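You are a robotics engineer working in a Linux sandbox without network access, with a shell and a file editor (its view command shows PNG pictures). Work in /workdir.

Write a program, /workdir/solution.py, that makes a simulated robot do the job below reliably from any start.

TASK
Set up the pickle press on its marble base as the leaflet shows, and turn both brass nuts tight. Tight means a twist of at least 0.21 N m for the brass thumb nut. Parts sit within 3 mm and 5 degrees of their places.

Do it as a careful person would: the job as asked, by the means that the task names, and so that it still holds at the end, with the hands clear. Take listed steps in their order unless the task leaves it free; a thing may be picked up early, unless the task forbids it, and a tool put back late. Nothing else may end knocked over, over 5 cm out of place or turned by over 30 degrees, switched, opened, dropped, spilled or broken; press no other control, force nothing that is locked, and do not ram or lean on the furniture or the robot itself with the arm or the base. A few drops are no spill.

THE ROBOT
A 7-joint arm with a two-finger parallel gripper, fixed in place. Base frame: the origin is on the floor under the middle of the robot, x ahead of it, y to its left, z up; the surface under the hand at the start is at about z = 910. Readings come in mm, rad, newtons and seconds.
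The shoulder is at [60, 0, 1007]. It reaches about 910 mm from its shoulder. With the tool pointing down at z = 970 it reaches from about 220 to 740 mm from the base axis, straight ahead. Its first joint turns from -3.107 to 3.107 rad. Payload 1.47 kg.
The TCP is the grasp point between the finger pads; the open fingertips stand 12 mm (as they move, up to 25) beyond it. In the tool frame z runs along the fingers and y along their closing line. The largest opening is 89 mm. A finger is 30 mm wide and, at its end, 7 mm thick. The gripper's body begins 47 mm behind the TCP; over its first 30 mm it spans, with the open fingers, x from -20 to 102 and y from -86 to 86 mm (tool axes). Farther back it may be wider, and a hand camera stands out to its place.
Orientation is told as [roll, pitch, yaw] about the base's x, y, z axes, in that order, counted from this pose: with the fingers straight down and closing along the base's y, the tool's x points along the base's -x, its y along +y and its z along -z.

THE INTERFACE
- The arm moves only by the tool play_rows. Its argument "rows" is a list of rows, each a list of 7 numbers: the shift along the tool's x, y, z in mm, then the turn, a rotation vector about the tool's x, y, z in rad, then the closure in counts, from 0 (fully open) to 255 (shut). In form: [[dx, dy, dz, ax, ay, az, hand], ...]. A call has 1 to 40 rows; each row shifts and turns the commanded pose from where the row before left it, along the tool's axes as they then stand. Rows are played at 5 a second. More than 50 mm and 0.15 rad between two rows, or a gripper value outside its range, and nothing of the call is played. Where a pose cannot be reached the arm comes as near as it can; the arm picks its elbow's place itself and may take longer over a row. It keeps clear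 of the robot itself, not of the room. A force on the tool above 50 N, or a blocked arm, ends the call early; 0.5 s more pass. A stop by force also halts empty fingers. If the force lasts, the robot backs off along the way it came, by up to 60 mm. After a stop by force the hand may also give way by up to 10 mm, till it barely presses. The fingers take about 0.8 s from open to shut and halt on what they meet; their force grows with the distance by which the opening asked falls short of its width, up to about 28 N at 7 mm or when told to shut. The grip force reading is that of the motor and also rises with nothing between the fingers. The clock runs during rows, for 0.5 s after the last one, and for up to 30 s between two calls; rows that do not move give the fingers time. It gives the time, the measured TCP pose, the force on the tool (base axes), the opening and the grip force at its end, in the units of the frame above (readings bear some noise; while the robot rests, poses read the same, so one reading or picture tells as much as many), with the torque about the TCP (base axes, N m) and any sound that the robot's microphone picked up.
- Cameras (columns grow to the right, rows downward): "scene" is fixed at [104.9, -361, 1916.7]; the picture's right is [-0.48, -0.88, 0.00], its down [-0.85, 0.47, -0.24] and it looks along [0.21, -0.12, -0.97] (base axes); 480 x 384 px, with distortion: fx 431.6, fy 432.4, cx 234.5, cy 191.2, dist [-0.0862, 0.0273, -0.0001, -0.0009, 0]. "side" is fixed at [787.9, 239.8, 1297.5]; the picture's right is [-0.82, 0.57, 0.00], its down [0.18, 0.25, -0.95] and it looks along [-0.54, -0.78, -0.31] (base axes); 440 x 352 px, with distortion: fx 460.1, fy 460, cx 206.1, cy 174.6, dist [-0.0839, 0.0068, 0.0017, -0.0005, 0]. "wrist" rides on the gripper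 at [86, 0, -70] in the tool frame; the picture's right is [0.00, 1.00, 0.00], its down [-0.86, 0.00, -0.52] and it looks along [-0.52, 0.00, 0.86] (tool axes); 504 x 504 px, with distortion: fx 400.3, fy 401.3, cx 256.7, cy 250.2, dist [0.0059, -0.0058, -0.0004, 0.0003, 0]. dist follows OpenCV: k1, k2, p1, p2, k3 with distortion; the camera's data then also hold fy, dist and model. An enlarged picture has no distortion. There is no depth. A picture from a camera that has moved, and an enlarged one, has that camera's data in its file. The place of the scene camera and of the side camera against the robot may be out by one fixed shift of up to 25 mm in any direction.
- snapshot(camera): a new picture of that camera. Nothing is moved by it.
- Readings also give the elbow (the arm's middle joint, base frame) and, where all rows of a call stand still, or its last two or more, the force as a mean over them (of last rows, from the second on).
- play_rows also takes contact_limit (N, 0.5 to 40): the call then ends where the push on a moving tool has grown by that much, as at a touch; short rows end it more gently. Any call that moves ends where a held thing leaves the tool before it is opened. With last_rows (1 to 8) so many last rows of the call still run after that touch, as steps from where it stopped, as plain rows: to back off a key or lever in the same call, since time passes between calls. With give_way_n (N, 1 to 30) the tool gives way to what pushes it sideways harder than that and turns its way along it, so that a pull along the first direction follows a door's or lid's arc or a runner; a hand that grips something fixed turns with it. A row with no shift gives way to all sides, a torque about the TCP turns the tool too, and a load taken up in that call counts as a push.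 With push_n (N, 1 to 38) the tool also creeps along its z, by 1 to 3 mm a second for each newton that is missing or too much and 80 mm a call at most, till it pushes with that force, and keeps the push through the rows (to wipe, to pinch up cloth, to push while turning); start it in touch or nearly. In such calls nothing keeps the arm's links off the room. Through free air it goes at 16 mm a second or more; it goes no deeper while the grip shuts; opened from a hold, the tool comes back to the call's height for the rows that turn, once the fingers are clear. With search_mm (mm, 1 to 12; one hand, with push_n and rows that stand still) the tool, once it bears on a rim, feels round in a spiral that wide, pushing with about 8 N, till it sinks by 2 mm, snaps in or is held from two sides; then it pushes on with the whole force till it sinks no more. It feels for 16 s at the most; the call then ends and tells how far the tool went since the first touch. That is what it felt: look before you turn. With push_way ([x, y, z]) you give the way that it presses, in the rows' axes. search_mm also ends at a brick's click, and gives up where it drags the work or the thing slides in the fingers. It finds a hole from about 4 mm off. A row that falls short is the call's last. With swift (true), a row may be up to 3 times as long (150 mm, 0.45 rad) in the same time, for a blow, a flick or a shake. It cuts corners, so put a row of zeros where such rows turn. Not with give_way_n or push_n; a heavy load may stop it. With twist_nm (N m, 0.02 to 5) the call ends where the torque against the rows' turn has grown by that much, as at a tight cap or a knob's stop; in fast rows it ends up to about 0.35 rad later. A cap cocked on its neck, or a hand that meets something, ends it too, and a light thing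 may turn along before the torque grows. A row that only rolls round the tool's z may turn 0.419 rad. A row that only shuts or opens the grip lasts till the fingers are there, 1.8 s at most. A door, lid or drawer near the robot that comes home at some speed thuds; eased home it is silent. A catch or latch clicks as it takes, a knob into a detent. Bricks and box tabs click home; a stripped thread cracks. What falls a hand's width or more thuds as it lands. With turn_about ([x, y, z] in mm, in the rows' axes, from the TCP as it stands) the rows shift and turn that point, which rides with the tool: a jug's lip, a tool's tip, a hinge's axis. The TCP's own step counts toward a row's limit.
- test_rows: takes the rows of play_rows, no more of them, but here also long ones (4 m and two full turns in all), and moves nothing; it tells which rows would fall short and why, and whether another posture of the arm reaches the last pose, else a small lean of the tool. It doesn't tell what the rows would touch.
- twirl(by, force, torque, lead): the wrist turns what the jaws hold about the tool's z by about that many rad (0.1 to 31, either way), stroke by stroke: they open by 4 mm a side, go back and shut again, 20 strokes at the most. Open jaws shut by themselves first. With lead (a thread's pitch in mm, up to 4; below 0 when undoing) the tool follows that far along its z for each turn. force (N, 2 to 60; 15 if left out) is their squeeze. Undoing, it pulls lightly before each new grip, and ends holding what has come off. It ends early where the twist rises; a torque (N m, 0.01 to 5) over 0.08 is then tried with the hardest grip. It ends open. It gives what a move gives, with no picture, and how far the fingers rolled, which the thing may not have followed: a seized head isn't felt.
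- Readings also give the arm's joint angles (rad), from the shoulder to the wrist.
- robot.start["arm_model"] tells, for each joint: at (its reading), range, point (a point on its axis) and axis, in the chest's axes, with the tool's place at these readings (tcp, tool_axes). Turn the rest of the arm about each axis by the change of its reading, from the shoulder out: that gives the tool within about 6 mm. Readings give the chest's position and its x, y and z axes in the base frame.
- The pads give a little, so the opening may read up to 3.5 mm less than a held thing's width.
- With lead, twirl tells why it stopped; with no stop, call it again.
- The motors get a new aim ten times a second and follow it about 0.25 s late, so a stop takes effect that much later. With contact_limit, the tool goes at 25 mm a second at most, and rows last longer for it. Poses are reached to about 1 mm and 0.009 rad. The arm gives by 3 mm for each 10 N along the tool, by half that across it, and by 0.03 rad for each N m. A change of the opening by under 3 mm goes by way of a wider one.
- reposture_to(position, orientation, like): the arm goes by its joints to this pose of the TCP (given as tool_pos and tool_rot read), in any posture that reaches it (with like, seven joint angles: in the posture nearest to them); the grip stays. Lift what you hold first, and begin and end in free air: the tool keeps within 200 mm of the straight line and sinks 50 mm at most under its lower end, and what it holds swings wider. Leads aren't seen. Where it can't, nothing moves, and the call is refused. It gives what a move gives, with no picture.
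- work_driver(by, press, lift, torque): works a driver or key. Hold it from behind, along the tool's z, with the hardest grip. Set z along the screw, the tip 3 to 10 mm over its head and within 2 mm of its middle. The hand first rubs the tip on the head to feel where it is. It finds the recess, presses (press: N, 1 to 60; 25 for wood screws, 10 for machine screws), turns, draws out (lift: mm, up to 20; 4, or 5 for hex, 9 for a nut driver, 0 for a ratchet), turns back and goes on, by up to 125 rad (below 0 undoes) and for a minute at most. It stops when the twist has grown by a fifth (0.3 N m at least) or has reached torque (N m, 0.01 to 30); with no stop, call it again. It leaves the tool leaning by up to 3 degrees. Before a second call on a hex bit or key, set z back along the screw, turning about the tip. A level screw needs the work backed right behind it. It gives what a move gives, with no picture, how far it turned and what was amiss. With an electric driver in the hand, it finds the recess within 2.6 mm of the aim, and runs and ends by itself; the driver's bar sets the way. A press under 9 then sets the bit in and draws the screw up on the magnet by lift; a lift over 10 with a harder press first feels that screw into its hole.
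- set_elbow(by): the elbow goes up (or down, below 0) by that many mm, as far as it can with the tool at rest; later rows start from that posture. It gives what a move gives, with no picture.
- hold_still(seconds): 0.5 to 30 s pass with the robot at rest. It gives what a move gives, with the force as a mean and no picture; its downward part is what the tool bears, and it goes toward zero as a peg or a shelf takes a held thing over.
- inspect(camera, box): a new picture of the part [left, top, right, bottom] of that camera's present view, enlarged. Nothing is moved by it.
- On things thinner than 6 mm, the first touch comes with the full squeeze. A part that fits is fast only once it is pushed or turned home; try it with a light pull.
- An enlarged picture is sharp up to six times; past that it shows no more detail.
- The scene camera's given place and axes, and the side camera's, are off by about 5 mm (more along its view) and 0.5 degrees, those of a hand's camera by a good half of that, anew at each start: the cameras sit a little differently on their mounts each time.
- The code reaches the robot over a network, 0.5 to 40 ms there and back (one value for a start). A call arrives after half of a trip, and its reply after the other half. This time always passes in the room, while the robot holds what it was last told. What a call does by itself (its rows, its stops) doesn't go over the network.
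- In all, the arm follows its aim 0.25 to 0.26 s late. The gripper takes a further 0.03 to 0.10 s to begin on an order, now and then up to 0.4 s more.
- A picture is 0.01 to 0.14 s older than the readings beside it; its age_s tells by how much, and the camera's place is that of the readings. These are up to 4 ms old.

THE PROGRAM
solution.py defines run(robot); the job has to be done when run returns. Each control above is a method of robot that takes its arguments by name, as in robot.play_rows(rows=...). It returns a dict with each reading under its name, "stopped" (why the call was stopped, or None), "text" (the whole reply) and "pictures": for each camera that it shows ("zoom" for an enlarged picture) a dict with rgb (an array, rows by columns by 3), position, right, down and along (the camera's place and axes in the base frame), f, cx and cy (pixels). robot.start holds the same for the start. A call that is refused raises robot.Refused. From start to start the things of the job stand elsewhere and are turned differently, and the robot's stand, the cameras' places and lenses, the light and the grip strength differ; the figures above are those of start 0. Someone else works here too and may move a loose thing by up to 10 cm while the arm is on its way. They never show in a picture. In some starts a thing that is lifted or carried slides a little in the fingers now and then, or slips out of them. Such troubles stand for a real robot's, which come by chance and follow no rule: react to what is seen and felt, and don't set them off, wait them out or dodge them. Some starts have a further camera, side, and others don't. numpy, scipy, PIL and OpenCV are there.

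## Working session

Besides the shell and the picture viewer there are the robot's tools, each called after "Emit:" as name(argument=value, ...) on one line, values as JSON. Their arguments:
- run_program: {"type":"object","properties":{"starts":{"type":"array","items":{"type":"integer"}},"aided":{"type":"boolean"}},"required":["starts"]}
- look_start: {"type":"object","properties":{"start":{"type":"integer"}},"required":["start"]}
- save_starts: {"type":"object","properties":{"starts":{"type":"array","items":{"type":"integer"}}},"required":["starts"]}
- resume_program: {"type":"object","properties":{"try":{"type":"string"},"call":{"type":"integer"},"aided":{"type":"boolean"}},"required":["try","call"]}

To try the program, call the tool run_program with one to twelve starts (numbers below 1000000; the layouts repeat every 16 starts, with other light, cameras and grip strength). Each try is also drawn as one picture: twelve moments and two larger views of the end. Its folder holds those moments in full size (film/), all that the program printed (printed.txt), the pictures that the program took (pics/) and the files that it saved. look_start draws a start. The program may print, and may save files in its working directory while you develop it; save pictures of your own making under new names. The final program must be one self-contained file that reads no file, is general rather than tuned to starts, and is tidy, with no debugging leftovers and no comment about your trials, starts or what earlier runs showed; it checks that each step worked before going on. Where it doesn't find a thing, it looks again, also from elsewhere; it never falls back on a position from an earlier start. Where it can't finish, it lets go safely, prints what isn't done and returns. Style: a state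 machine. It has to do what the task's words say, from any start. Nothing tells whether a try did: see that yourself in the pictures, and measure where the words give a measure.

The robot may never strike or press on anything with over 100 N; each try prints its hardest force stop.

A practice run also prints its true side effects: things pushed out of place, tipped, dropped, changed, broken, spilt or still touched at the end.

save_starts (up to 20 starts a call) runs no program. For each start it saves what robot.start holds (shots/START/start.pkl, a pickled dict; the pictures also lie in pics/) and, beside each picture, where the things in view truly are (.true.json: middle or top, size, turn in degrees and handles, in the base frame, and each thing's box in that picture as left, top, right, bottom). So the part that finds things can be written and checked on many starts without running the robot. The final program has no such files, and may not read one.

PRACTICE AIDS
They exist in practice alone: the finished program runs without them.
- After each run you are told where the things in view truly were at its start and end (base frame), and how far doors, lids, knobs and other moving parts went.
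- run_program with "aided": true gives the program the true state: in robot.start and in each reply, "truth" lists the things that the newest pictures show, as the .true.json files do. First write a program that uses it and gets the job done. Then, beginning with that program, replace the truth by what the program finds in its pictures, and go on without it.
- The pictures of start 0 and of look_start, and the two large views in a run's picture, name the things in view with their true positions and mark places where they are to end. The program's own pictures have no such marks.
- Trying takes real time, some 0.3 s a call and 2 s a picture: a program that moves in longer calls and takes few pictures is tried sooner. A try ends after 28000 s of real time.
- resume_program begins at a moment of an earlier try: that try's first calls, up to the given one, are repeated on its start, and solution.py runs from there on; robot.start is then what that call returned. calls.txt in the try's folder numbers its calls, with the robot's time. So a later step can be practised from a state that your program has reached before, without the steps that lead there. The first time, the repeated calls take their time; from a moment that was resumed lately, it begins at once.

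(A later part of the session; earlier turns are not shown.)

```bash
cd /workdir && cat src/c_motion.py src/d_grasp.py
```

```text
# ---------------------------------------------------------------- poses, reach and free space

CAMERA = np.array([86., 0., -70.])
CAMERA_AXES = np.array([[0., 1., 0.], [-0.856, 0., -0.517], [-0.517, 0., 0.856]]).T
EASY_REACH, FULL_REACH = 641., 647.
STEEP = rad(35)                  # from this pitch on, the fingers must point across the arm's line


def bearing(p):
    return np.arctan2(p[..., 1], p[..., 0] - SHOULDER[0])


def to_frames(poses):
    poses = np.asarray(poses, float)
    T = np.zeros(poses.shape[:-1] + (4, 4))
    T[..., :3, :3] = Rotation.from_euler('xyz', poses[..., 3:]).as_matrix() @ TOOL_DOWN
    T[..., :3, 3], T[..., 3, 3] = poses[..., :3], 1
    return T


def to_pose(T, near_yaw=None):
    """The pose of a hand frame, with the yaw inside the wrist's range or nearest to near_yaw."""
    pose = np.r_[T[:3, 3], Rotation.from_matrix(T[:3, :3] @ TOOL_DOWN).as_euler('xyz')]
    near_yaw = bearing(pose) + np.pi if near_yaw is None else near_yaw
    pose[5] = near_yaw + (pose[5] - near_yaw + np.pi) % (2 * np.pi) - np.pi
    return pose


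def raised(pose, by):
    return pose + [0, 0, by, 0, 0, 0]


def stretch(poses):
    """The distance from the shoulder to the arm's wrist centre."""
    T = to_frames(poses)
    z = T[..., :3, 2]
    wrist = T[..., :3, 3] - 246.8 * z - SHOULDER
    return np.linalg.norm(wrist - 76 * unit(wrist - z * (wrist * z).sum(-1, keepdims=True)), axis=-1)


def reachable(poses, reach=EASY_REACH, spare=0.):
    """Which poses the arm can take. spare narrows the range of the steep ones, by so many degrees and twice as many mm."""
    poses = np.asarray(poses)
    twist = np.abs(poses[..., 5] - bearing(poses) - np.pi)
    across = (np.abs(twist - np.pi / 2) < rad(30 - spare)) & (np.linalg.norm(poses[..., :2] - SHOULDER[:2], axis=-1) > 280 + 2 * spare)
    return ((stretch(poses) < reach) & (twist < rad(168)) & (np.hypot(poses[..., 0], poses[..., 1]) > 260)
            & ((poses[..., 4] < STEEP) | across))


def line(start, end, step):
    """Poses from start to end; a turn counts as the way that a point 100 mm out goes."""
    length = np.linalg.norm((end - start) * [1, 1, 1, 100, 100, 100])
    return np.linspace(start, end, int(np.ceil(length / step)) + 1)


@lru_cache(maxsize=None)
def hand_points(opening):
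    solids = hand_solids(opening)
    return np.vstack([s.surface(16) for s in solids[:6]] + [s.surface(6) for s in solids[6:]])


CELL, CELLS = 2., 680


def map_cells(middle):
    """The centres of the cells into which the counter around middle is divided."""
    xs = CELL * (np.arange(CELLS) - CELLS // 2)
    return grid(middle[0] + xs, middle[1] + xs, [COUNTER]).reshape(CELLS, CELLS, 3)


class Room:
    """The height of everything on the counter, from known parts and walls, and where the counter is bare."""

    def __init__(self, middle, planes, bare, parts):
        cells = map_cells(middle)
        self.corner, height = cells[0, 0, :2], cells[..., 2].copy()
        for normal, offset in planes:
            height = np.maximum(height, np.minimum((offset - cells[..., :2] @ normal[:2]) / max(normal[2], 1e-3), 2000))
        for part in parts:
            points = apply(part.T, part.kind.surface(2))
            np.maximum.at(height, self.cells(points), points[:, 2])
        self.maps, self.bare = {0: np.float32(height)}, bare & (height == COUNTER)

    def covered(self, points):
        """The share of these points that are lower than a board's top where the counter is not known to be bare."""
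        low = points[points[:, 2] < COUNTER + 14]
        return 1 - self.bare[self.cells(low)].mean() if len(low) else 0.

    def cells(self, points):
        at = np.clip(((points[..., :2] - self.corner) / CELL + 0.5).astype(int), 0, CELLS - 1)
        return at[..., 0], at[..., 1]

    def gaps(self, poses, body, margin):
        """How far a body (points in the tool frame) is above all that lies within margin of it, at each pose."""
        if margin not in self.maps:
            size = 2 * round(margin / CELL) + 1
            self.maps[margin] = cv2.dilate(self.maps[0], cv2.getStructuringElement(cv2.MORPH_ELLIPSE, (size, size)))
        T = to_frames(np.atleast_2d(poses))
        points = body @ T[:, :3, :3].transpose(0, 2, 1) + T[:, None, :3, 3]
        return (points[..., 2] - self.maps[margin][self.cells(points)]).min(1)

    def clearance(self, poses, body):
        """The widest of some margins with which the body is free at all of these poses; 0 if it is not free."""
        widest = 0
        for margin in (2, 6, 12):
            if self.gaps(poses, body, margin).min() < 0.5:
                break
            widest = margin
        return widest

    def lowest(self, poses, body, floor, margin=12, above=20):
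        """The lowest height of the TCP at which the body may travel through each pose."""
        poses = np.atleast_2d(poses)
        hanging = (to_frames(poses)[:, 2, :3] @ body.T).min(1)
        return np.maximum(poses[:, 2] + above - self.gaps(poses, body, margin), floor - hanging)

    def route(self, start, goal, body, floor):
        """The shortest free way by at most one waypoint, as legs of poses."""
        ring = [r * np.array([np.cos(a), np.sin(a)]) for r in np.arange(300, 661, 60)
                for a in (bearing(start) + bearing(goal)) / 2 + rad(np.arange(-40, 41, 8))]
        vias = [(start + goal) / 2] + [np.r_[SHOULDER[:2] + p, start[2], start[3:] + share * (goal - start)[3:]]
                                       for p in ring for share in (0, 0.5, 1)]
        scale = np.array([1, 1, 0, 100, 100, 100])
        lengths = [np.linalg.norm((v - start) * scale) + np.linalg.norm((goal - v) * scale) for v in vias]
        best, best_cost = None, np.inf
        for i in np.argsort(lengths, kind='stable'):
            if lengths[i] + 1 >= best_cost:
                break
            first = line(start, vias[i], 10)
            poses = np.vstack([first, line(vias[i], goal, 10)[1:]])
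            way = np.r_[0, np.cumsum(np.linalg.norm(np.diff(poses, axis=0) * scale, axis=1))]
            need = self.lowest(poses, body, floor)
            ends = np.minimum(way, way[-1] - way) < 22
            need[ends] = self.lowest(poses[ends], body, floor, margin=2)
            need[[0, -1]] = np.maximum(need[[0, -1]], [start[2], goal[2]])
            need = np.minimum(np.maximum.accumulate(need), np.maximum.accumulate(need[::-1])[::-1])
            poses[:, 2] = (need - np.abs(way[:, None] - way)).max(1)
            cost = lengths[i] + 3 * (poses[:, 2].max() - max(start[2], goal[2]))
            if cost < best_cost and (reachable(poses) | ends & (stretch(poses) < FULL_REACH + 1)).all():
                best, best_cost = [poses[:1], poses[:len(first)], poses[len(first) - 1:], goal[None]], cost
        if best is None:
            raise Trouble('no free way leads there')
        return best


# ---------------------------------------------------------------- the robot

class Lost(Trouble):
    """The held part has left the fingers."""


class Blocked(Trouble):
    """The fingers did not get down around a part."""


class Arm:
    """The robot's controls, in terms of poses."""

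    def __init__(self, robot):
        self.robot, self.reading = robot, robot.start
        self.aim = self.pose
        self.closure, self.holding = 0, False
        self.mount = invert(self.T) @ told_frame(robot.start['pictures']['wrist'])    # the camera in the tool frame
        self.counter = None                                                           # the counter's colour in it

    @property
    def pose(self):
        pose = np.r_[self.reading['tool_pos'], self.reading['tool_rot']]
        joints = self.reading['joint angles']
        return to_pose(to_frames(pose), np.pi + joints[0] + joints[2] - joints[6])

    @property
    def T(self):
        return to_frames(self.pose)

    @property
    def opening(self):
        return float(np.clip(self.reading['width'], 0, FULL_OPENING))

    def call(self, control, **arguments):
        try:
            self.reading = getattr(self.robot, control)(**arguments)
        except self.robot.Refused as refusal:
            raise Trouble(f'the robot refused a move ({refusal})') from None
        stopped = self.reading['stopped'] or ''
        if self.holding and (self.opening < 1.5 or 'left the tool' in stopped):
            self.aim, self.holding = self.pose, False
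            raise Lost('it slipped out of the fingers')
        return stopped

    def play(self, poses, **options):
        """Goes through the poses, a row each. Tells why the call was stopped, if it was."""
        for first in range(0, len(poses), 40):
            chunk = np.vstack([self.aim, poses[first:first + 40]])
            T = to_frames(chunk)
            rows = [[*map(float, s[:3, 3]), *map(float, Rotation.from_matrix(s[:3, :3]).as_rotvec()), self.closure]
                    for s in invert(T[:-1]) @ T[1:]]
            stopped = self.call('play_rows', rows=rows, **options)
            self.aim = chunk[-1]
            if stopped or 'push_n' in options:
                self.aim = self.pose
                if "on the row's line" in stopped:
                    passed = np.linspace(chunk[:-1], chunk[1:], 12).reshape(-1, 6)
                    self.aim = passed[np.linalg.norm((passed - self.pose) * [1, 1, 1, 100, 100, 100], axis=1).argmin()]
                return stopped
            if np.linalg.norm((self.pose - self.aim) * [1, 1, 1, 200, 200, 200]) > 16:
                self.aim = self.pose
                raise Trouble('the arm fell short of a pose')
        return ''

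    def follow(self, legs, step=35):
        """Goes along legs of poses through free air, pausing at the corners."""
        poses, last = [], self.aim
        for leg in legs:
            leg = np.vstack([last, leg])
            moves = np.diff(leg, axis=0)
            rows = np.maximum(np.linalg.norm(moves[:, :3], axis=1) / step, np.abs(moves[:, 3:]).sum(1) / 0.145)
            rows, last = np.r_[0, np.cumsum(rows + 1e-9)], leg[-1]
            if rows[-1] > 0.01:
                at = span(0, rows[-1], 1)[1:]
                poses += [*np.stack([np.interp(at, rows, column) for column in leg.T], 1), last]
        if poses and self.play(np.array(poses)):
            raise Trouble('the hand met something on its way')

    def move(self, goal, step=15):
        self.follow([goal[None]], step)

    def settle(self, pose=None):
        """Brings the hand exactly to a pose nearby, and makes that the origin of later rows."""
        pose = self.aim if pose is None else pose
        turn = [float((a + np.pi) % (2 * np.pi) - np.pi) for a in pose[3:]]
        stopped = self.call('reposture_to', position=[float(c) for c in pose[:3]], orientation=turn,
                            like=[float(q) for q in self.reading['joint angles']])
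        self.aim = self.pose if stopped else pose
        if stopped:
            raise Trouble('the hand met something on its way')

    def feel(self, goal, limit=3., step=4.):
        """Moves slowly towards goal. Tells whether a touch has stopped it."""
        return bool(self.play(np.vstack([line(self.aim, goal, step)[1:-1], goal]), contact_limit=limit))

    def set_opening(self, opening):
        self.closure, self.holding = round(255 * (1 - opening / FULL_OPENING)), False
        self.play(np.array([self.aim] * 2))

    def picture(self, points=None):
        """A picture from the hand's camera; with points, an enlarged one around them."""
        if points is not None:
            whole = View(self.robot.start['pictures']['wrist'], self.T @ self.mount)
            uv, size = whole.project(points), min(whole.rgb.shape[:2])
            low, high = np.clip(uv.min(0), 0, size), np.clip(uv.max(0), 0, size)
            side = max((high - low).max(), size / 5)
            if side < 0.85 * size:
                corner = np.clip((low + high - side) / 2, 0, size - side)
                box = [int(c) for c in (*corner, *(corner + side))]
                return self.robot.inspect(camera='wrist', box=box)['pictures']['zoom']
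        return self.robot.snapshot(camera='wrist')['pictures']['wrist']

    def shot(self, points=None):
        """A picture, and the hand (solids, frame) as it was then."""
        return self.picture(points), (hand_solids(self.opening), self.T)

    def view(self, shot):
        picture, hand = shot
        return View(picture, hand[1] @ self.mount, self.counter, hand)

    def look(self, points=None):
        return self.view(self.shot(points))


def viewpoint(target, yaw, lean, distance):
    """The pose from which the hand's camera looks at a target, at the nearest yaw that the wrist allows."""
    pose = np.r_[target, 0, -lean, yaw]
    for _ in range(4):
        pose[5] = np.clip(pose[5], bearing(pose) + rad(16), bearing(pose) + rad(344))
        pose[:3] += target - apply(to_frames(pose), CAMERA + distance * CAMERA_AXES[:, 2])
    return pose


# ---------------------------------------------------------------- grasps

@dataclass(frozen=True)
class Grip:
    """How a kind of part is held. Heights are in the part's frame."""
    width: float                 # what the opening reads with the part between the pads
    opening: float               # the opening with which the fingers go around it
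    middle: float                # height of the place that is pinched
    bottom: float = 0.           # the fingertips stay above this height
    leans: tuple = ()            # turns about the closing line, in degrees; they add reach
    rim: float = 0.              # radius of the rim, if that is what is pinched
    shift: float = 0.            # how far off its middle it is held, towards the camera

    @property
    def parted(self):
        """The opening with which the fingers let go."""
        return min(self.width + 10, FULL_OPENING)


LEANS = (0, 8, -8, 15, -15, 22, -22)
GRIPS = {DISH: Grip(6, 15, 18, 11.5, LEANS[:5], rim=62.2),
         BASKET: Grip(5.6, 16, 58, 46.5, LEANS[:5], rim=44.2),
         PLATE: Grip(20, 38, 25, 12.5, LEANS),
         BLOCK: Grip(41.2, 58, 20, 8, LEANS),
         BAR: Grip(32, 48, 9, 1.5, (0, 8, 15, 22), shift=12),
         NUT: Grip(29.6, 44, 10.5, 1.5, LEANS)}
FALLEN_GRIPS = {PLATE: Grip(83.6, FULL_OPENING, 5.5), BLOCK: GRIPS[BLOCK], BAR: Grip(18, 36, 9), NUT: GRIPS[NUT]}
ENDWISE_GRIPS = {BLOCK: Grip(39.6, 54, 20), NUT: Grip(15.8, 30, 8)}    # across the two faces of a part on its side
PAD = 14.                        # half the width of a pad


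@dataclass(eq=False)
class Part:
    kind: Kind
    seat: tuple = (0, 0, 0)      # its place, in the base's frame
    entry: float = 0.            # how far above that place it begins to be guided
    T: np.ndarray = None         # where it was last seen
    done: bool = False
    dropped: bool = False        # whether it may lie in any way
    troubles: float = 0.
    hint: np.ndarray = None      # where to look first while its frame is unknown
    blocked: list = field(default_factory=list)    # where the fingertips were bound when they met something

    @property
    def middle(self):
        return apply(self.T, UP * self.kind.height / 2)


@dataclass
class Grasp:
    grip: Grip
    hand: np.ndarray             # the hand's frame in the part's frame
    in_hand: np.ndarray          # the part's frame in the tool frame, once the fingers have shut
    back: np.ndarray             # the step from the grasp to the pose from which the hand goes in
    cocked: float = 0.           # by how much the opening may then read more than the grip's width


def holds(kind):
    """The hand's frames in the part's frame, but for turns about the part's axis, each with its cost."""
    grip = GRIPS[kind]
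    for side in (1, -1) if grip.rim else (1,):
        for lean in rad(grip.leans):
            hand = to_frames([0, 0, 0, 0, -lean, 0])
            depth = (grip.middle - grip.bottom - PAD * abs(np.sin(lean))) / np.cos(lean)
            hand[:3, 3] = [-grip.shift, side * grip.rim, grip.middle] + hand[:3, 2] * (depth - tip_length(grip.width))
            yield hand, 350 * abs(lean)


def rolls(kind):
    """Turns about its length with which the bar can be taken close to a wall."""
    return [0.] if kind.round else rad([0, 6, -6, 10, -10, 14, -14])


def spins(kind):
    return [frame(turn=UP * a) for a in rad(np.arange(0, 360, 15 if kind.round else 180))]


def turning_ways(kind, T, turn):
    """Ways to turn a fallen part towards upright by at most this angle; the bar is only rolled until it drops flat.

    Each is the grip, the hand's roll, pitch and yaw for taking the part, and its roll and pitch for letting go.
    """
    grip, turn, top = FALLEN_GRIPS[kind], min(turn, tilt(T)), np.arctan2(T[1, 2], T[0, 2])
    if not kind.round:
        return [(grip, (0, 0, heading(T) + back), (roll, 0)) for back in (0, np.pi) for roll in rad([45, -45])]
    around = abs(T[2, 2]) > 0.99
    if turn:
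        pitches = span(max(turn - rad(30), 0), min(turn, rad(60)) + 1e-6, rad(15))
        yaws = rad(np.arange(0, 360, 15)) if around else [top]
        return [(grip, (0, pitch, yaw), (0, pitch - turn)) for pitch in pitches for yaw in yaws]
    yaws = [(grip, top + yaw) for yaw in rad(np.arange(0, 360, 15 if around else 180))]
    if kind in ENDWISE_GRIPS and abs(T[2, 2]) < 0.35:
        yaws += [(ENDWISE_GRIPS[kind], top + yaw) for yaw in rad([90, 270])]
    return [(grip, (0, pitch, yaw), (0, pitch)) for pitch in rad([0, -12, 12, -24, 24]) for grip, yaw in yaws]


def turnings(kind, T, turn):
    """Those ways in which the pads get a hold while the hand stays off the ground: grip, pose, roll and pitch for letting go."""
    steps = grid(span(-12, 12, 1), [0.], span(0, 14, 1))      # of the fingertips' middle from the pinched place
    for grip, angles, release in turning_ways(kind, T, turn):
        hand = to_frames([*apply(T, UP * grip.middle), *angles]) @ frame(-UP * tip_length(grip.width))
        part, hold = apply(invert(hand) @ T, kind.surface(3)), np.minimum(steps[:, 2], PAD - np.abs(steps[:, 0]))
        for up, opening, least in ((hand[2, :3], grip.width, 1.5), (to_frames([0, 0, 0, *release, 0])[2, :3], grip.parted, -1.5)):
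            hold[steps @ up + (hand_points(opening) @ up).min() < (part @ up).min() + least] = 0
        if hold.max() >= 2:
            yield grip, to_pose(hand @ frame(steps[hold.argmax()])), release


def fingertips(pose, opening):
    return apply(to_frames(pose), [[0, side * (opening / 2 + 4), tip_length(opening)] for side in (1, -1)])


def backed(pose, by):
    """The pose drawn back along the fingers."""
    return pose - np.r_[to_frames(pose)[:3, 2] * by, 0, 0, 0]


def tightness(room, poses, opening):
    """The cost of having the hand at these poses, which grows as things come nearer."""
    return {0: np.inf, 2: 200, 6: 60, 12: 0}[room.clearance(poses, hand_points(opening))]


def placings(room, kind, hold, goal, entry):
    """The poses in which the hand can set a part down at a goal, each with its cost."""
    found = []
    for spin in spins(kind):
        pose = to_pose(goal @ spin @ hold)
        way = [pose, raised(pose, entry + 4)]
        if reachable(way, FULL_REACH).all():
            cost = tightness(room, way, GRIPS[kind].parted) + 4 * max(0, stretch(raised(pose, entry + 25)) - 630)
            if cost < np.inf:
                found.append((pose, cost))
    return found
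```

```bash
cd /workdir && sed -n 1,330p src/e_job.py
```

```text
# ---------------------------------------------------------------- the job

THREAD_LEAD, THREAD_LENGTH, TIGHT = 1.25, 6.5, 0.32
# Where the camera looks during the survey: the spot (outwards and leftwards from the base), the hand's yaw from
# the base's bearing, and its lean.
SURVEY = [(40, 110, 16, 0), (0, 200, 30, -8), (-20, 240, 70, 15), (-140, 240, 70, 15), (-170, 0, 160, -22),
          (-140, -260, 290, 15), (-20, -260, 290, 15), (0, -220, 330, -8), (40, -110, 344, 0)]
NUDGES = [(0, 0), (0, 0), (0.7, 0), (-0.4, 0.6), (-0.4, -0.6)]    # sideways, for one try after another at setting a part in
ASIDE_GAP, ASIDE_ENTRY = 6., 16.  # a spot aside is planned this far above the counter, and neared from this far above
PATIENCE = 8                     # troubles with one part before the job is given up


def within_reach(pose):
    """The nearest pose along the line from the shoulder that the arm reaches with ease."""
    out = np.r_[unit(pose[:2] - SHOULDER[:2]), 0, 0, 0, 0]
    for shift in sorted(range(-400, 200, 10), key=abs):
        if reachable(pose + shift * out, EASY_REACH - 3):
            return pose + shift * out
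    raise Trouble('that place is out of reach')


class Job:
    """The state machine: each state is a method that returns the next one."""

    def __init__(self, robot):
        self.robot, self.arm = robot, Arm(robot)
        self.base = Part(BASE)
        self.parts = [Part(DISH, (0, 0, 24), 4), Part(BASKET, (0, 0, 29), 6), Part(PLATE, (0, 0, 73.5), 22),
                      Part(BLOCK, (0, 0, 84.5), 26), Part(BAR, (0, 0, 125), 25),
                      Part(NUT, (POST_X, 0, 149.5), 0.5), Part(NUT, (-POST_X, 0, 149.5), 0.5)]
        self.part = self.base        # the part being worked on
        self.planes, self.bare = [], None
        self.middle = None           # the middle of the workplace
        self.grasp = None
        self.in_hand = None          # the part's frame in the tool frame, as last measured
        self.aside = None            # where the part is being put, if not in its place
        self.taken = None            # the hand's pose when it took the part
        self.final = None            # the hand's pose for letting go of it
        self.trouble = None

    def run(self):
        state = self.survey
        while state:
            try:
                state = state()
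            except Trouble as trouble:
                print(f'{self.part.kind.name}: {trouble}')
                self.trouble = trouble
                self.part.troubles += 1
                state = self.recover if self.part.troubles < PATIENCE else self.give_up

    # ------------------------------------------------------------ what is known

    def known(self, but=None):
        return [p for p in [self.base] + self.parts if p.T is not None and p is not but]

    def others(self, part):
        return [(p.kind.solids, p.T) for p in self.known(part)]

    def room(self, without=None):
        return Room(self.middle, self.planes, self.bare, self.known(without))

    def floor(self, but=None):
        """The height above which nothing loose can be, even if it has been moved unseen."""
        return max([COUNTER + 40] + [COUNTER + 24 + p.kind.height for p in self.parts if not p.done and p is not but])

    def place_of(self, part):
        """The frame in which a part belongs: on the base's axis, as far as the part that guides it allows."""
        goal = self.base.T @ frame(part.seat)
        if part.kind in (BASKET, PLATE, BLOCK):
            off = (self.parts[self.parts.index(part) - 1].T[:3, 3] - goal[:3, 3]) * [1, 1, 0]
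            goal[:3, 3] += off - unit(off) * min(np.linalg.norm(off), 0.6)
        return goal

    def goal(self):
        return self.place_of(self.part) if self.aside is None else self.aside

    def misplaced(self, part, T, sunk=0.):
        """How far a frame is from the part's place: sideways at the farthest end, upwards, and in tilt."""
        place = self.base.T @ frame(part.seat)
        ends = np.array([[0, 0, 0.]] if part.kind.round else [[POST_X, 0, 0], [-POST_X, 0, 0]])
        apart = [np.linalg.norm((apply(T, e) - apply(place, ends))[:, :2], axis=1).max() for e in (ends, -ends)]
        return min(apart), T[2, 3] - place[2, 3] + sunk, tilt(T)

    def surroundings(self, part, by):
        return (apply(part.T, part.kind.surface(6))[::5, None] + by * np.vstack([np.eye(3), -np.eye(3)])).reshape(-1, 3)

    def track(self, part, view, spread=9.):
        """Fits a resting part near where it was last seen."""
        step = 0.75 * part.kind.step
        shifts = grid(span(-spread, spread, step), span(-spread, spread, step), [0.])
        slacks = (STILL, FLAT) if part is self.base else ([3, 3, 0.3, 0.002, 0.002, 0.05], LOOSE)
        return follow(part.kind, [part.T], shifts, view, self.others(part), *slacks)

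    def possible(self, part, views, point):
        """Whether the part's middle can be at a point: not in the air, nor in a wall or the leaflet, nor where its twin is seen."""
        eyes = np.array([view.eye for view in clearest(views, point, 3)] or [point + UP])
        for twin in (p.middle - point for p in self.known(part) if p.kind is part.kind):
            sights = unit(point - eyes)
            if np.mean((np.linalg.norm(np.cross(sights, twin), axis=1) < 18) & (sights @ twin > -25)) >= 0.5:
                return False
        borne = part is self.base or point[2] < self.floor(part) + part.kind.radius or np.linalg.norm((point - self.middle)[:2]) < 130
        return borne and all(normal @ point - offset > 4 for normal, offset in self.planes)

    def find_in(self, part, views, **how):
        """Looks for a part all over these views."""
        fit = find(part.kind, views, self.middle, self.others(part), partial(self.possible, part, views), **how)
        fit.T = part.kind.nearest(fit.T, np.eye(4) if part.T is None else part.T)
        return fit

    def find_fallen(self, part, views):
        """Looks for a part that may lie in any way: on the counter, or else on top of other things."""
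        fit = self.find_in(part, views, fallen=True)
        return fit if fit.sure else best_of(fit, self.find_in(part, views, fallen=True, supports=range(36, 151, 12)))

    def fit_in_hand(self, view):
        """Fits the held part, which may have slid between the pads or swung about their closing line."""
        kind, hand, others = self.part.kind, self.arm.T, self.others(self.part)
        T, axes, step = hand @ self.in_hand, hand[:3, :3], 0.75 * kind.step
        shifts = grid(span(-7, 7, step), [0.], span(-5, 19, step)) @ axes.T
        sag = 0.015 if GRIPS[kind].rim else 0.003
        tight, slack = [0.5, 0.5, 0.25, sag, 0.004, 0.005], [4, 0.7, 4, sag, 0.02, 0.01]
        fit = follow(kind, [frame(-UP * slid) @ T for slid in range(0, 19, 3)], shifts, view, others, tight, slack, axes)
        if not fit.sure:
            seeds = [about(apply(hand, UP * 18), axes[:, 1] * a) @ T for a in rad([-30, -20, -12, -6, 6, 12, 20, 30])]
            swung = search(kind, seeds, shifts, [view], others, slack, axes)
            fit = swung if swung.score > fit.score + 0.03 else fit
        return fit

    def measure_in_hand(self):
        """Sees how the held part sits in the fingers now."""
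        part, arm = self.part, self.arm
        part.T = arm.T @ self.in_hand
        fit = self.fit_in_hand(arm.look(self.surroundings(part, 12)))
        if not fit.good:
            raise Trouble('it cannot be made out between the fingers')
        part.T, self.in_hand = fit.T, invert(arm.T) @ fit.T

    def check_press(self):
        """Follows the base, and what is set up on it, if it has been moved."""
        base, view = self.base, self.arm.look()
        still = refine(BASE, base.T, [view], self.others(base), STILL, windows=(1, 0.7, 0.5))
        if still.edges < 0.7:
            fit = self.track(base, view, 6)
            fit = fit if fit.good else self.find_in(base, [view])
            if fit.good and fit.edges > still.edges + 0.12:
                motion = fit.T @ invert(base.T)
                for part in [base] + [p for p in self.parts if p.done]:
                    part.T = motion @ part.T

    # ------------------------------------------------------------ moving about

    def body(self):
        """Points on the hand and on what it holds, in the tool frame."""
        points = hand_points(round(self.arm.opening))
        return np.vstack([points, apply(self.in_hand, self.part.kind.surface(7))]) if self.arm.holding else points

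    def travel(self, goal):
        """Goes to a pose by a free way. A steep pitch is taken up and given up on the spot."""
        arm, held = self.arm, self.part if self.arm.holding else None
        room, floor, body = self.room(held), self.floor(held), self.body()
        stops = [pose * [1, 1, 1, 1, 0, 1] for pose in (arm.aim, goal) if pose[4] > STEEP]
        for stop in stops:
            stop[2] = max(stop[2], room.lowest(stop, body, floor)[0])
        for stop in stops + [goal]:
            arm.follow(room.route(arm.aim, stop, body, floor), 28 if arm.holding else 35)
        arm.settle(goal)

    def look_at(self, target, yaw):
        """Takes the camera to where it sees a target from above, at about this yaw."""
        room, body = self.room(), self.body()
        for turn in rad(sorted(range(-300, 301, 30), key=abs)):
            around = bearing(target) + np.clip(yaw + turn - bearing(target), rad(35), rad(325))
            pose = viewpoint(target, around, 0., 300)
            pose[2] = max(pose[2], room.lowest(pose, body, self.floor())[0])
            if pose[2] < 1200:
                self.travel(within_reach(pose))
                return self.arm.look()
        raise Trouble('there is no room for a look')

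    def tour(self):
        """Goes round the workplace, well above it, and takes pictures."""
        arm, ahead = self.arm, bearing(self.middle)
        out, left = np.array([np.cos(ahead), np.sin(ahead), 0]), np.array([-np.sin(ahead), np.cos(ahead), 0])
        arm.set_opening(FULL_OPENING)
        shots = []
        for e, t, yaw, lean in SURVEY[::1 if arm.aim[5] - ahead < np.pi else -1]:
            spot = np.r_[self.middle[:2], COUNTER] + e * out + t * left
            pose = within_reach(viewpoint(spot, ahead + rad(yaw), rad(lean), 400 if lean > -15 else 340))
            if self.bare is not None and not shots:
                self.travel(pose)
            else:
                arm.move(pose, 40)
                arm.settle()
            shots.append(arm.shot())
        return shots

    def withdraw(self, by):
        """Draws the open hand back from a part, upwards as far as the arm reaches."""
        arm = self.arm
        way = line(arm.aim, backed(arm.aim, min(by, 28)), 2)
        first = way[:max(1, np.cumprod(reachable(way, FULL_REACH)).sum())][-1]
        arm.follow([first[None], within_reach(raised(first, max(by - 28, 0)))[None]], 14)

    # ------------------------------------------------------------ finding things

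    def survey(self):
        """Finds the workplace, checks the hand camera's mount, and maps the walls and the parts."""
        arm, picture = self.arm, self.robot.start['pictures']['scene']
        self.middle = View(picture, told_frame(picture)).on_counter([[picture['cx'], picture['cy']]])[0]
        ahead = bearing(self.middle)
        start = np.r_[SHOULDER[0] + 340 * np.cos(ahead), 340 * np.sin(ahead), 1220, 0, 0, 0]
        start[5] = np.clip(arm.aim[5], ahead + rad(20), ahead + rad(340))
        arm.move(start, 40)
        start[5] = ahead + rad(20 if start[5] - ahead < np.pi else 340)
        arm.move(start)
        arm.settle()
        shots = [arm.shot()]
        arm.counter = counter_colour([shots[0][0]])
        fit = self.find_in(self.base, [arm.view(shots[0])])
        if fit.good:
            self.middle = fit.T[:3, 3]
        shots += self.tour()

        pictures = [picture for picture, _ in shots]
        matches = match_pictures(pictures)
        arm.mount, arm.counter = calibrate(shots, matches, arm.mount), counter_colour(pictures)
        views = [arm.view(shot) for shot in shots]
        for part in [self.base] + self.parts:
            fit = self.find_in(part, views)
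            part.T = fit.T if fit.good else None
        if self.base.T is None:
            raise Trouble('it is nowhere to be seen')
        self.base.T = refine(BASE, self.base.T, views, self.others(self.base), FLAT, windows=(1.5, 1, 0.7, 0.5)).T
        self.middle = self.base.T[:3, 3]
        self.planes = steep_planes(triangulate(views, matches), np.array([p.middle for p in self.known()]))
        self.bare = bare_counter(views, map_cells(self.middle))
        return self.next_part

    def next_part(self):
        self.part = next((p for p in self.parts if not p.done), None)
        if self.part is None:
            self.part = self.base
            return self.finish
        return self.locate if self.part.T is None else self.approach

    def locate(self):
        """Looks for the part: first around where it was, from two sides, then all over the counter."""
        part, views = self.part, []
        part.T = None
        if part.hint is not None:
            self.arm.set_opening(FULL_OPENING)
            spot = np.r_[part.hint[:2], COUNTER + 20]
            for turn in (0, rad(60) * np.sign(bearing(spot) + np.pi - self.arm.aim[5])):
                views.append(self.look_at(spot, self.arm.aim[5] + turn))
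        fit = self.find_fallen(part, views) if views else Fit(np.eye(4))
        if not fit.sure:
            views += [self.arm.view(shot) for shot in self.tour()]
            fit = best_of(fit, self.find_fallen(part, views))
        if not fit.good:
            raise Trouble('it is nowhere to be seen')
        part.T = fit.T
        if part.kind is BLOCK and abs(part.T[2, 2]) < 0.5:    # only a look at one of its ends tells where its hole is
            ahead = bearing(part.middle)
            self.look_at(part.middle, ahead + np.pi + lined_up(np.arctan2(part.T[1, 2], part.T[0, 2]) - ahead))
            self.sight(part)
        return self.approach

    # ------------------------------------------------------------ picking up

    def free_spots(self, part):
        """Frames on the bare counter where a part can be put down for a new grasp, the nearest first."""
        room, kind, spots = self.room(part), part.kind, []
        foot = kind.solids[0].surface(8) * [1, 1, 0]
        around = np.vstack([(foot[:, None] + circle(10, 0, 8)).reshape(-1, 3), circle(52, 0, 4), circle(30, 0, 4)])
        hand = np.vstack([foot, *(circle(r, 0, 8) for r in span(5, 75, 7))])
        for r, a in grid(np.arange(320, 561, 30), bearing(self.middle) + rad(np.arange(-40, 41, 4))):
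            for yaw in [0.] if kind.round else rad(np.arange(0, 180, 15)):
                spot = frame([SHOULDER[0] + r * np.cos(a), r * np.sin(a), COUNTER + ASIDE_GAP], UP * yaw)
                if not room.covered(apply(spot, around)) and room.maps[0][room.cells(apply(spot, hand))].max() < COUNTER + 30:
                    spots.append(spot)
                    break
        return sorted(spots, key=lambda T: np.linalg.norm(T[:3, 3] - (part.middle + self.middle) / 2))

    def way_back(self, room, pose, opening, draw=backed):
        """The step from a grasp to the pose from which the hand looks at the part and goes in; None if there is none."""
        poses = np.array([draw(pose, by) for by in range(45, 160, 5)])
        free = poses[:, 2] >= room.lowest(poses, hand_points(opening), self.floor(), margin=6, above=25)
        return poses[free.argmax()] - pose if free.any() and reachable(poses[free.argmax()]) else None

    def choose_grasp(self, room, T, aside):
        """The best grasp of the part, lying at T, for bringing it to its place or to a spot aside; None if there is none."""
        part, grip = self.part, GRIPS[self.part.kind]
        goal, entry = (self.place_of(part), part.entry) if aside is None else (aside, ASIDE_ENTRY)
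        best, best_cost, support = None, np.inf, apply(T, part.kind.surface(6))[:, 2].min()
        for hold, hold_cost in holds(part.kind):
            if part.kind is NUT and aside is None and hold_cost:
                continue
            ends = placings(room, part.kind, hold, goal, entry)
            for spin, roll in product(spins(part.kind) if ends else (), rolls(part.kind)[:1 if aside is None else None]):
                hand = about(UP * grip.middle, [roll, 0, 0]) @ spin @ hold
                hand[2, 3] += abs(np.sin(roll)) * grip.opening / 2
                pose = to_pose(T @ hand)
                cost = hold_cost + 600 * abs(roll) + 30 * abs(pose[5] - self.arm.aim[5]) + self.repeats(pose, grip)
                cost += min(c + 60 * abs(end[5] - pose[5]) for end, c in ends)
                cost += 500 * max(np.hypot(*pose[3:5]) - rad(23), 0)
                if cost >= best_cost or np.hypot(*pose[3:5]) > STEEP or not reachable([pose, raised(pose, 60)]).all():
                    continue
                points = apply(to_frames(pose), hand_points(grip.opening))
                covered = room.covered(points)
                cost += np.inf if (roll and covered > 0.3) or points[:, 2].min() < support - 0.5 else 150 * covered
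                cost += tightness(room, [backed(pose, by) for by in (0, 25, 50)], grip.opening)
                back = self.way_back(room, pose, grip.opening) if cost < best_cost else None
                if back is not None:
                    held = about(UP * grip.middle, [roll / 2, 0, 0]) @ spin @ hold
                    best, best_cost = Grasp(grip, hand, invert(held), back, 18 * abs(np.sin(roll))), cost
        return best

    def repeats(self, pose, grip):
        """The cost of taking the fingertips to where they have met something before."""
        return 400 * sum(np.linalg.norm(fingertips(pose, grip.opening) - tip, axis=1).min() < 18 for tip in self.part.blocked)

    def plan_pick(self):
        """Chooses the grasp, and with it whether the part goes to its place or first to a free spot."""
        room, self.final = self.room(self.part), None
        for self.aside in [None] + self.free_spots(self.part)[:9:4] if tilt(self.part.T) < rad(50) else []:
            self.grasp = self.choose_grasp(room, self.part.T, self.aside)
            if self.grasp:
                return True
```

```bash
cd /workdir && sed -n 331,640p src/e_job.py
```

```text
        return self.part.kind in FALLEN_GRIPS and tilt(self.part.T) > rad(8) and self.plan_righting(room)

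    def turning_grasps(self, room, T, turn, spare=8):
        """The grasps that there is room for, of those that turn the part from T, each with its roll and pitch for letting go."""
        found = []
        for grip, pose, release in turnings(self.part.kind, T, turn):
            back = self.way_back(room, pose, grip.opening, raised) if reachable(pose, spare=spare) else None
            if back is not None:
                hand = invert(T) @ to_frames(pose)
                cost = tightness(room, [pose], grip.opening) + self.repeats(pose, grip) + 200 * abs(pose[4])
                cost += 150 * room.covered(apply(to_frames(pose), hand_points(grip.opening)))
                found.append((cost + 30 * abs(pose[5] - self.arm.aim[5]), Grasp(grip, hand, invert(hand), back), release))
        return [way[1:] for way in sorted(found, key=lambda way: way[0]) if way[0] < np.inf]

    def plan_righting(self, room):
        """Plans a quarter turn of a fallen part onto a free spot, or else moves it to where that can be done."""
        kind, T, spots = self.part.kind, self.part.T, self.free_spots(self.part)
        for turn in (np.pi / 2, 0):
            for (self.grasp, release), self.aside in product(self.turning_grasps(room, T, turn)[:3], spots):
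                grip, in_hand = self.grasp.grip, self.grasp.in_hand
                body = np.vstack([hand_points(grip.parted), apply(in_hand, kind.surface(3))])
                for yaw in (bearing(self.aside[:3, 3]) + rad([90, 270, 180]) if kind.round else heading(self.aside) + rad([0, 180])):
                    hand = to_frames([0, 0, 0, *release, yaw])
                    middle, lowest = apply(hand @ in_hand, UP * kind.height / 2), apply(hand, body)[:, 2].min()
                    self.final = to_pose(frame(self.aside[:3, 3] - [*middle[:2], lowest]) @ hand)
                    after = to_frames(raised(self.final, -ASIDE_GAP)) @ in_hand
                    way = [self.final, raised(self.final, 60)]
                    if reachable(way).all() and room.clearance(way, hand_points(grip.parted)) == 12 and (
                            tilt(after) < rad(60) or not kind.round or self.turning_grasps(room, after, np.pi / 2, 16)):
                        return True
        return False

    def sight(self, part):
        """Looks where the part lies, which should be where it was last seen, and after a fall which way up it is."""
        arm = self.arm
        view = arm.look(self.surroundings(part, 14))
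        fit = self.track(part, view)
        if not fit.sure:
            fit = best_of(fit, self.find_in(part, [view, arm.look()], fallen=part.dropped))
        if not fit.good:
            raise Trouble('it is no longer where it was')
        part.T = fit.T
        shows_a_face = abs(unit(view.eye - part.middle) @ fit.T[:3, 2]) > 0.3
        if part.dropped and part.kind in (PLATE, BLOCK, NUT) and shows_a_face:
            flipped = fit.T @ about(UP * FALLEN_GRIPS[part.kind].middle, [np.pi, 0, 0])
            same, other = (refine(part.kind, T, [view], self.others(part), LOOSE) for T in (fit.T, flipped))
            part.T = other.T if other.merit > same.merit + 0.04 else fit.T

    def go_over(self, hand, back):
        """Goes to where the hand starts in towards its frame on the part. Tells whether the part is still there."""
        part = self.part
        planned = part.T @ hand
        self.travel(to_pose(planned) + back)
        self.sight(part)
        change = invert(planned) @ part.T @ hand
        return np.linalg.norm(change[:3, 3]) < 6 and angle(change) < rad(5)

    def once_more(self):
        self.part.troubles += 0.5
        return self.approach if self.part.troubles < PATIENCE else self.give_up

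    def approach(self):
        """Plans a grasp and goes to just above the part."""
        part = self.part
        if (part.kind is BAR and len(part.blocked) >= 4) or not self.plan_pick():
            return self.drag
        self.arm.set_opening(self.grasp.grip.opening)
        return self.take if self.go_over(self.grasp.hand, self.grasp.back) else self.once_more

    def plan_drag(self):
        """A pull at one end of the bar over bare counter, along its length and then out to one side.

        Gives the hand's frame on the bar and the shifts at the corner and at the end of its way, in the bar's frame.
        """
        T, room = self.part.T, self.room(self.part)
        for length, way, side in product(range(170, -1, -10), (1, -1), (1, -1)):
            swept = np.vstack([grid(way * span(125, 126 + length, 4), span(-8, 8, 4), [0.]),
                               grid(way * span(length + 40, length + 108, 4), side * span(30, 75, 4), [0.])])
            if room.covered(apply(T, swept)) > 0.1:
                continue
            shifts = np.array([[way * length, 0, 0], [way * length, side * 60, 0]])
            for lean in rad([10, 20, 30]):
                hand = to_frames([way * 70, 0, BAR.height, 0, -lean, -side * np.pi / 2])
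                hand[:3, 3] -= hand[:3, :3] @ [PAD, 0, tip_length(0)]
                start, corner, end = (to_pose(T @ frame(shift) @ hand) for shift in (np.zeros(3), *shifts))
                poses = [backed(start, 60), *line(start, corner, 10), *line(corner, end, 10), backed(end, 60)]
                if reachable(poses).all() and room.clearance(poses, hand_points(0)) == 12:
                    return hand, shifts
        raise Trouble('the hand finds no way to take it')

    def drag(self):
        """Pulls the bar out of a narrow place, with the fingertips pressed on it."""
        part, arm = self.part, self.arm
        if part.kind is not BAR or tilt(part.T) > rad(15):
            raise Trouble('the hand finds no way to take it')
        hand, shifts = self.plan_drag()
        back = self.way_back(self.room(), to_pose(part.T @ hand), 0)
        if back is None:
            raise Trouble('the hand finds no way to take it')
        arm.set_opening(0)
        if self.go_over(hand, back):
            pose = to_pose(part.T @ hand, arm.aim[5])
            arm.move(raised(pose, 8))
            arm.settle()
            arm.feel(raised(pose, -5), step=1.5)
            corner, end = (arm.aim + np.r_[part.T[:2, :2] @ shift[:2], 0, 0, 0, 0] for shift in shifts)
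            way = np.vstack([[arm.aim] * 5, line(arm.aim, corner, 8), line(corner, end, 6)])
            arm.play(way, push_n=8, push_way=[float(c) for c in -arm.T[2, :3]])
            part.T, part.blocked = part.T @ frame(shifts.mean(0)), []
            self.withdraw(100)
            self.sight(part)
        return self.once_more

    def take(self):
        """Lowers the fingers around the part, shuts them and lifts it."""
        part, arm, grip = self.part, self.arm, self.grasp.grip
        pose = to_pose(part.T @ self.grasp.hand, arm.aim[5])
        arm.move(pose + self.grasp.back - 8 * unit(self.grasp.back))
        arm.settle()
        for _ in range(3):
            touched = arm.feel(pose)
            if not touched or arm.pose[2] - pose[2] < 3:
                break
        if arm.pose[2] - pose[2] >= 3:
            part.blocked += list(fingertips(pose, grip.opening))
            raise Blocked('the fingers met something on their way down')
        if touched:
            arm.move(backed(arm.aim, 0.7))
        fit = self.track(part, arm.look(self.surroundings(part, 10)), 4)
        if not fit.good or np.abs(fit.T[:3, 3] - part.T[:3, 3]).max() > 5:
            raise Trouble('it is not between the fingers')
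        part.T, planned = fit.T, self.grasp.in_hand
        self.in_hand = frame((invert(arm.T) @ part.T - planned)[:3, 3] * [1, 0, 1]) @ planned
        arm.closure = 255
        arm.play(np.array([arm.aim] * 3))
        if not grip.width - 2.5 < arm.opening < grip.width + self.grasp.cocked + 2.5:
            raise Trouble(f'the fingers shut to {arm.opening:.1f} mm instead of {grip.width:.1f} mm')
        arm.holding, self.taken = True, arm.aim
        arm.move(raised(arm.aim, 12), 4)
        return self.carry

    # ------------------------------------------------------------ setting down

    def entry(self):
        return self.part.entry if self.aside is None else ASIDE_ENTRY

    def plan_placing(self):
        """Chooses the hand's pose for letting go of the part: at its goal, or failing that where it was taken."""
        part = self.part
        ends = placings(self.room(part), part.kind, invert(self.in_hand), self.goal(), self.entry())
        if ends:
            self.final = min(ends, key=lambda end: end[1] + 60 * abs(end[0][5] - self.arm.aim[5]))[0]
        else:
            self.final = raised(self.taken, ASIDE_GAP)
            self.aside = to_frames(self.final) @ self.in_hand

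    def carry(self):
        """Takes the part to above its goal, or as near to that as the arm reaches at a safe height."""
        part = self.part
        if self.final is None:
            self.plan_placing()
        pose = raised(self.final, self.entry() + 10)
        pose[2] = max(pose[2], self.room(part).lowest(pose, self.body(), self.floor(part), 6)[0])
        self.travel(within_reach(pose))
        return self.set_down if self.aside is None else self.put_aside

    def aim_at_goal(self):
        """Works out anew the pose that brings the part, as it now sits in the fingers, to its goal."""
        kind, goal, hand = self.part.kind, self.goal(), to_frames(self.final)
        T = hand @ self.in_hand
        lean = np.cross(T[:3, 2], goal[:3, 2])
        hand = frame(turn=unit(lean) * np.arcsin(min(np.linalg.norm(lean), 1))) @ hand
        if not kind.round:
            hand = frame(turn=UP * lined_up(heading(goal) - heading(hand @ self.in_hand))) @ hand
        hand[:3, 3] += goal[:3, 3] - (hand @ self.in_hand)[:3, 3]
        self.final = to_pose(hand, self.final[5])
        if not reachable([self.final, raised(self.final, self.entry() + 3)], FULL_REACH + 1).all():
            raise Trouble('it sits in the fingers so that its place is out of reach')

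    def lower(self):
        """Brings the part over its goal and lowers it until it bears on something."""
        arm, above = self.arm, raised(self.final, self.entry() + 3)
        height = min(max(arm.aim[2], above[2]), above[2] + 3 + 40 * reachable(raised(above, 45)))
        for waypoint in (np.r_[arm.aim[:2], max(arm.aim[2], above[2]), arm.aim[3:]], np.r_[above[:2], height, above[3:]], above):
            if np.abs(waypoint - arm.aim).max() > 0.002:
                arm.feel(waypoint)
        if np.linalg.norm(arm.aim[:3] - above[:3]) > 1.5:
            return
        arm.settle(above)
        seat = self.final if self.aside is None else raised(self.final, -ASIDE_GAP)
        for _ in range(5):
            before = arm.pose[2]
            touched = arm.feel(raised(seat, -4), step=2)
            if not touched or arm.pose[2] - seat[2] < 1.2 or before - arm.pose[2] < 0.7:
                break

    def put_aside(self):
        self.lower()
        T = self.arm.T @ self.in_hand
        self.part.T = T if tilt(T) > rad(20) else frame(self.aside[:3, 3] - UP * ASIDE_GAP, UP * heading(T))
        self.part.blocked = []
        return self.let_go

    def set_down(self):
        """Lines the part up with its place and lowers it until it sits."""
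        part, arm = self.part, self.arm
        self.measure_in_hand()
        self.check_press()
        for nudge in NUDGES:
            self.aim_at_goal()
            self.final[:2] += nudge
            self.lower()
            self.measure_in_hand()
            off = part.T[:3, 3] - self.goal()[:3, 3]
            if off[2] < 2.2 and np.linalg.norm(off[:2]) < 2.5:
                if part.kind is not NUT:
                    return self.let_go
                if self.caught():
                    return self.screw
        raise Trouble('it does not go into its place')

    def let_go(self):
        part, arm = self.part, self.arm
        arm.set_opening(self.grasp.grip.parted)
        self.withdraw(60)
        if self.aside is None:
            return self.check_placed
        self.sight(part)
        return self.once_more

    def check_placed(self):
        """Sees that the part sits in its place."""
        part, arm = self.part, self.arm
        fit = self.track(part, arm.look(self.surroundings(part, 12)), 6)
        if not fit.good:
            raise Trouble('it is not where it was let go')
        part.T = fit.T
        self.check_press()
        sideways, upwards, leaning = self.misplaced(part, part.T, THREAD_LENGTH * (part.kind is NUT))
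        if sideways > 2.8 or abs(upwards) > 2.8 or leaning > rad(3.5):
            raise Trouble(f'it sits {sideways:.1f} mm beside and {upwards:.1f} mm above its place, '
                          f'tilted by {np.degrees(leaning):.1f} degrees')
        part.done = True
        return self.next_part

    # ------------------------------------------------------------ the nuts

    def caught(self):
        """Pulls lightly at the nut. Tells whether the thread holds it."""
        arm, start = self.arm, self.arm.aim
        held = arm.feel(raised(start, 4), step=1) and arm.pose[2] < start[2] + 2.5
        arm.move(start, 2)
        return held

    def screw(self):
        """Takes the nut anew, square on its stud, and turns it down until it is tight."""
        part, arm, grip = self.part, self.arm, GRIPS[NUT]
        arm.set_opening(grip.opening)
        place, hold = self.place_of(part), next(holds(NUT))[0]
        arm.settle(np.r_[(place @ hold)[:3, 3], 0, 0, arm.aim[5]])
        for _ in range(6):
            stopped = arm.call('twirl', by=31, force=15, torque=TIGHT, lead=THREAD_LEAD)
            arm.aim = arm.pose
            if stopped:
                break
        self.withdraw(20)
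        if 'torque asked' not in stopped:
            raise Trouble('it does not get tight')
        part.T = frame(-UP * THREAD_LENGTH) @ place
        return self.check_placed

    # ------------------------------------------------------------ trouble, and the end

    def recover(self):
        part, arm = self.part, self.arm
        if part is self.base:
            return self.survey
        if arm.holding:
            self.aside, self.final = next(iter(self.free_spots(part)), None), None
            arm.feel(raised(arm.aim, 5))
            return self.carry
        part.hint = arm.pose[:3] if isinstance(self.trouble, Lost) or part.T is None else part.middle
        if isinstance(self.trouble, Lost):
            part.T, part.dropped = None, True
            arm.call('hold_still', seconds=1.5)
        arm.set_opening(max(arm.opening, self.grasp.grip.opening if self.grasp else 0))
        self.withdraw(60)
        return self.approach if isinstance(self.trouble, Blocked) and not part.dropped else self.locate

    def finish(self):
        self.travel(within_reach(np.r_[self.arm.aim[:2], 1180, 0, 0, self.arm.aim[5]]))
        print('The press is set up and both nuts are tight.')

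    def give_up(self):
        """Sets down what the hand holds, and draws the hand away."""
        arm = self.arm
        try:
            if arm.holding:
                arm.feel(raised(arm.aim, COUNTER - 5 - arm.aim[2] + tip_length(arm.opening)))
            arm.set_opening(min(max(arm.opening + 10, 15), FULL_OPENING))
            self.withdraw(100)
        except Trouble as trouble:
            print(f'The hand could not be drawn away: {trouble}')
        print('Not done: ' + ', '.join(p.kind.name for p in self.parts if not p.done))


def run(robot):
    Job(robot).run()
```

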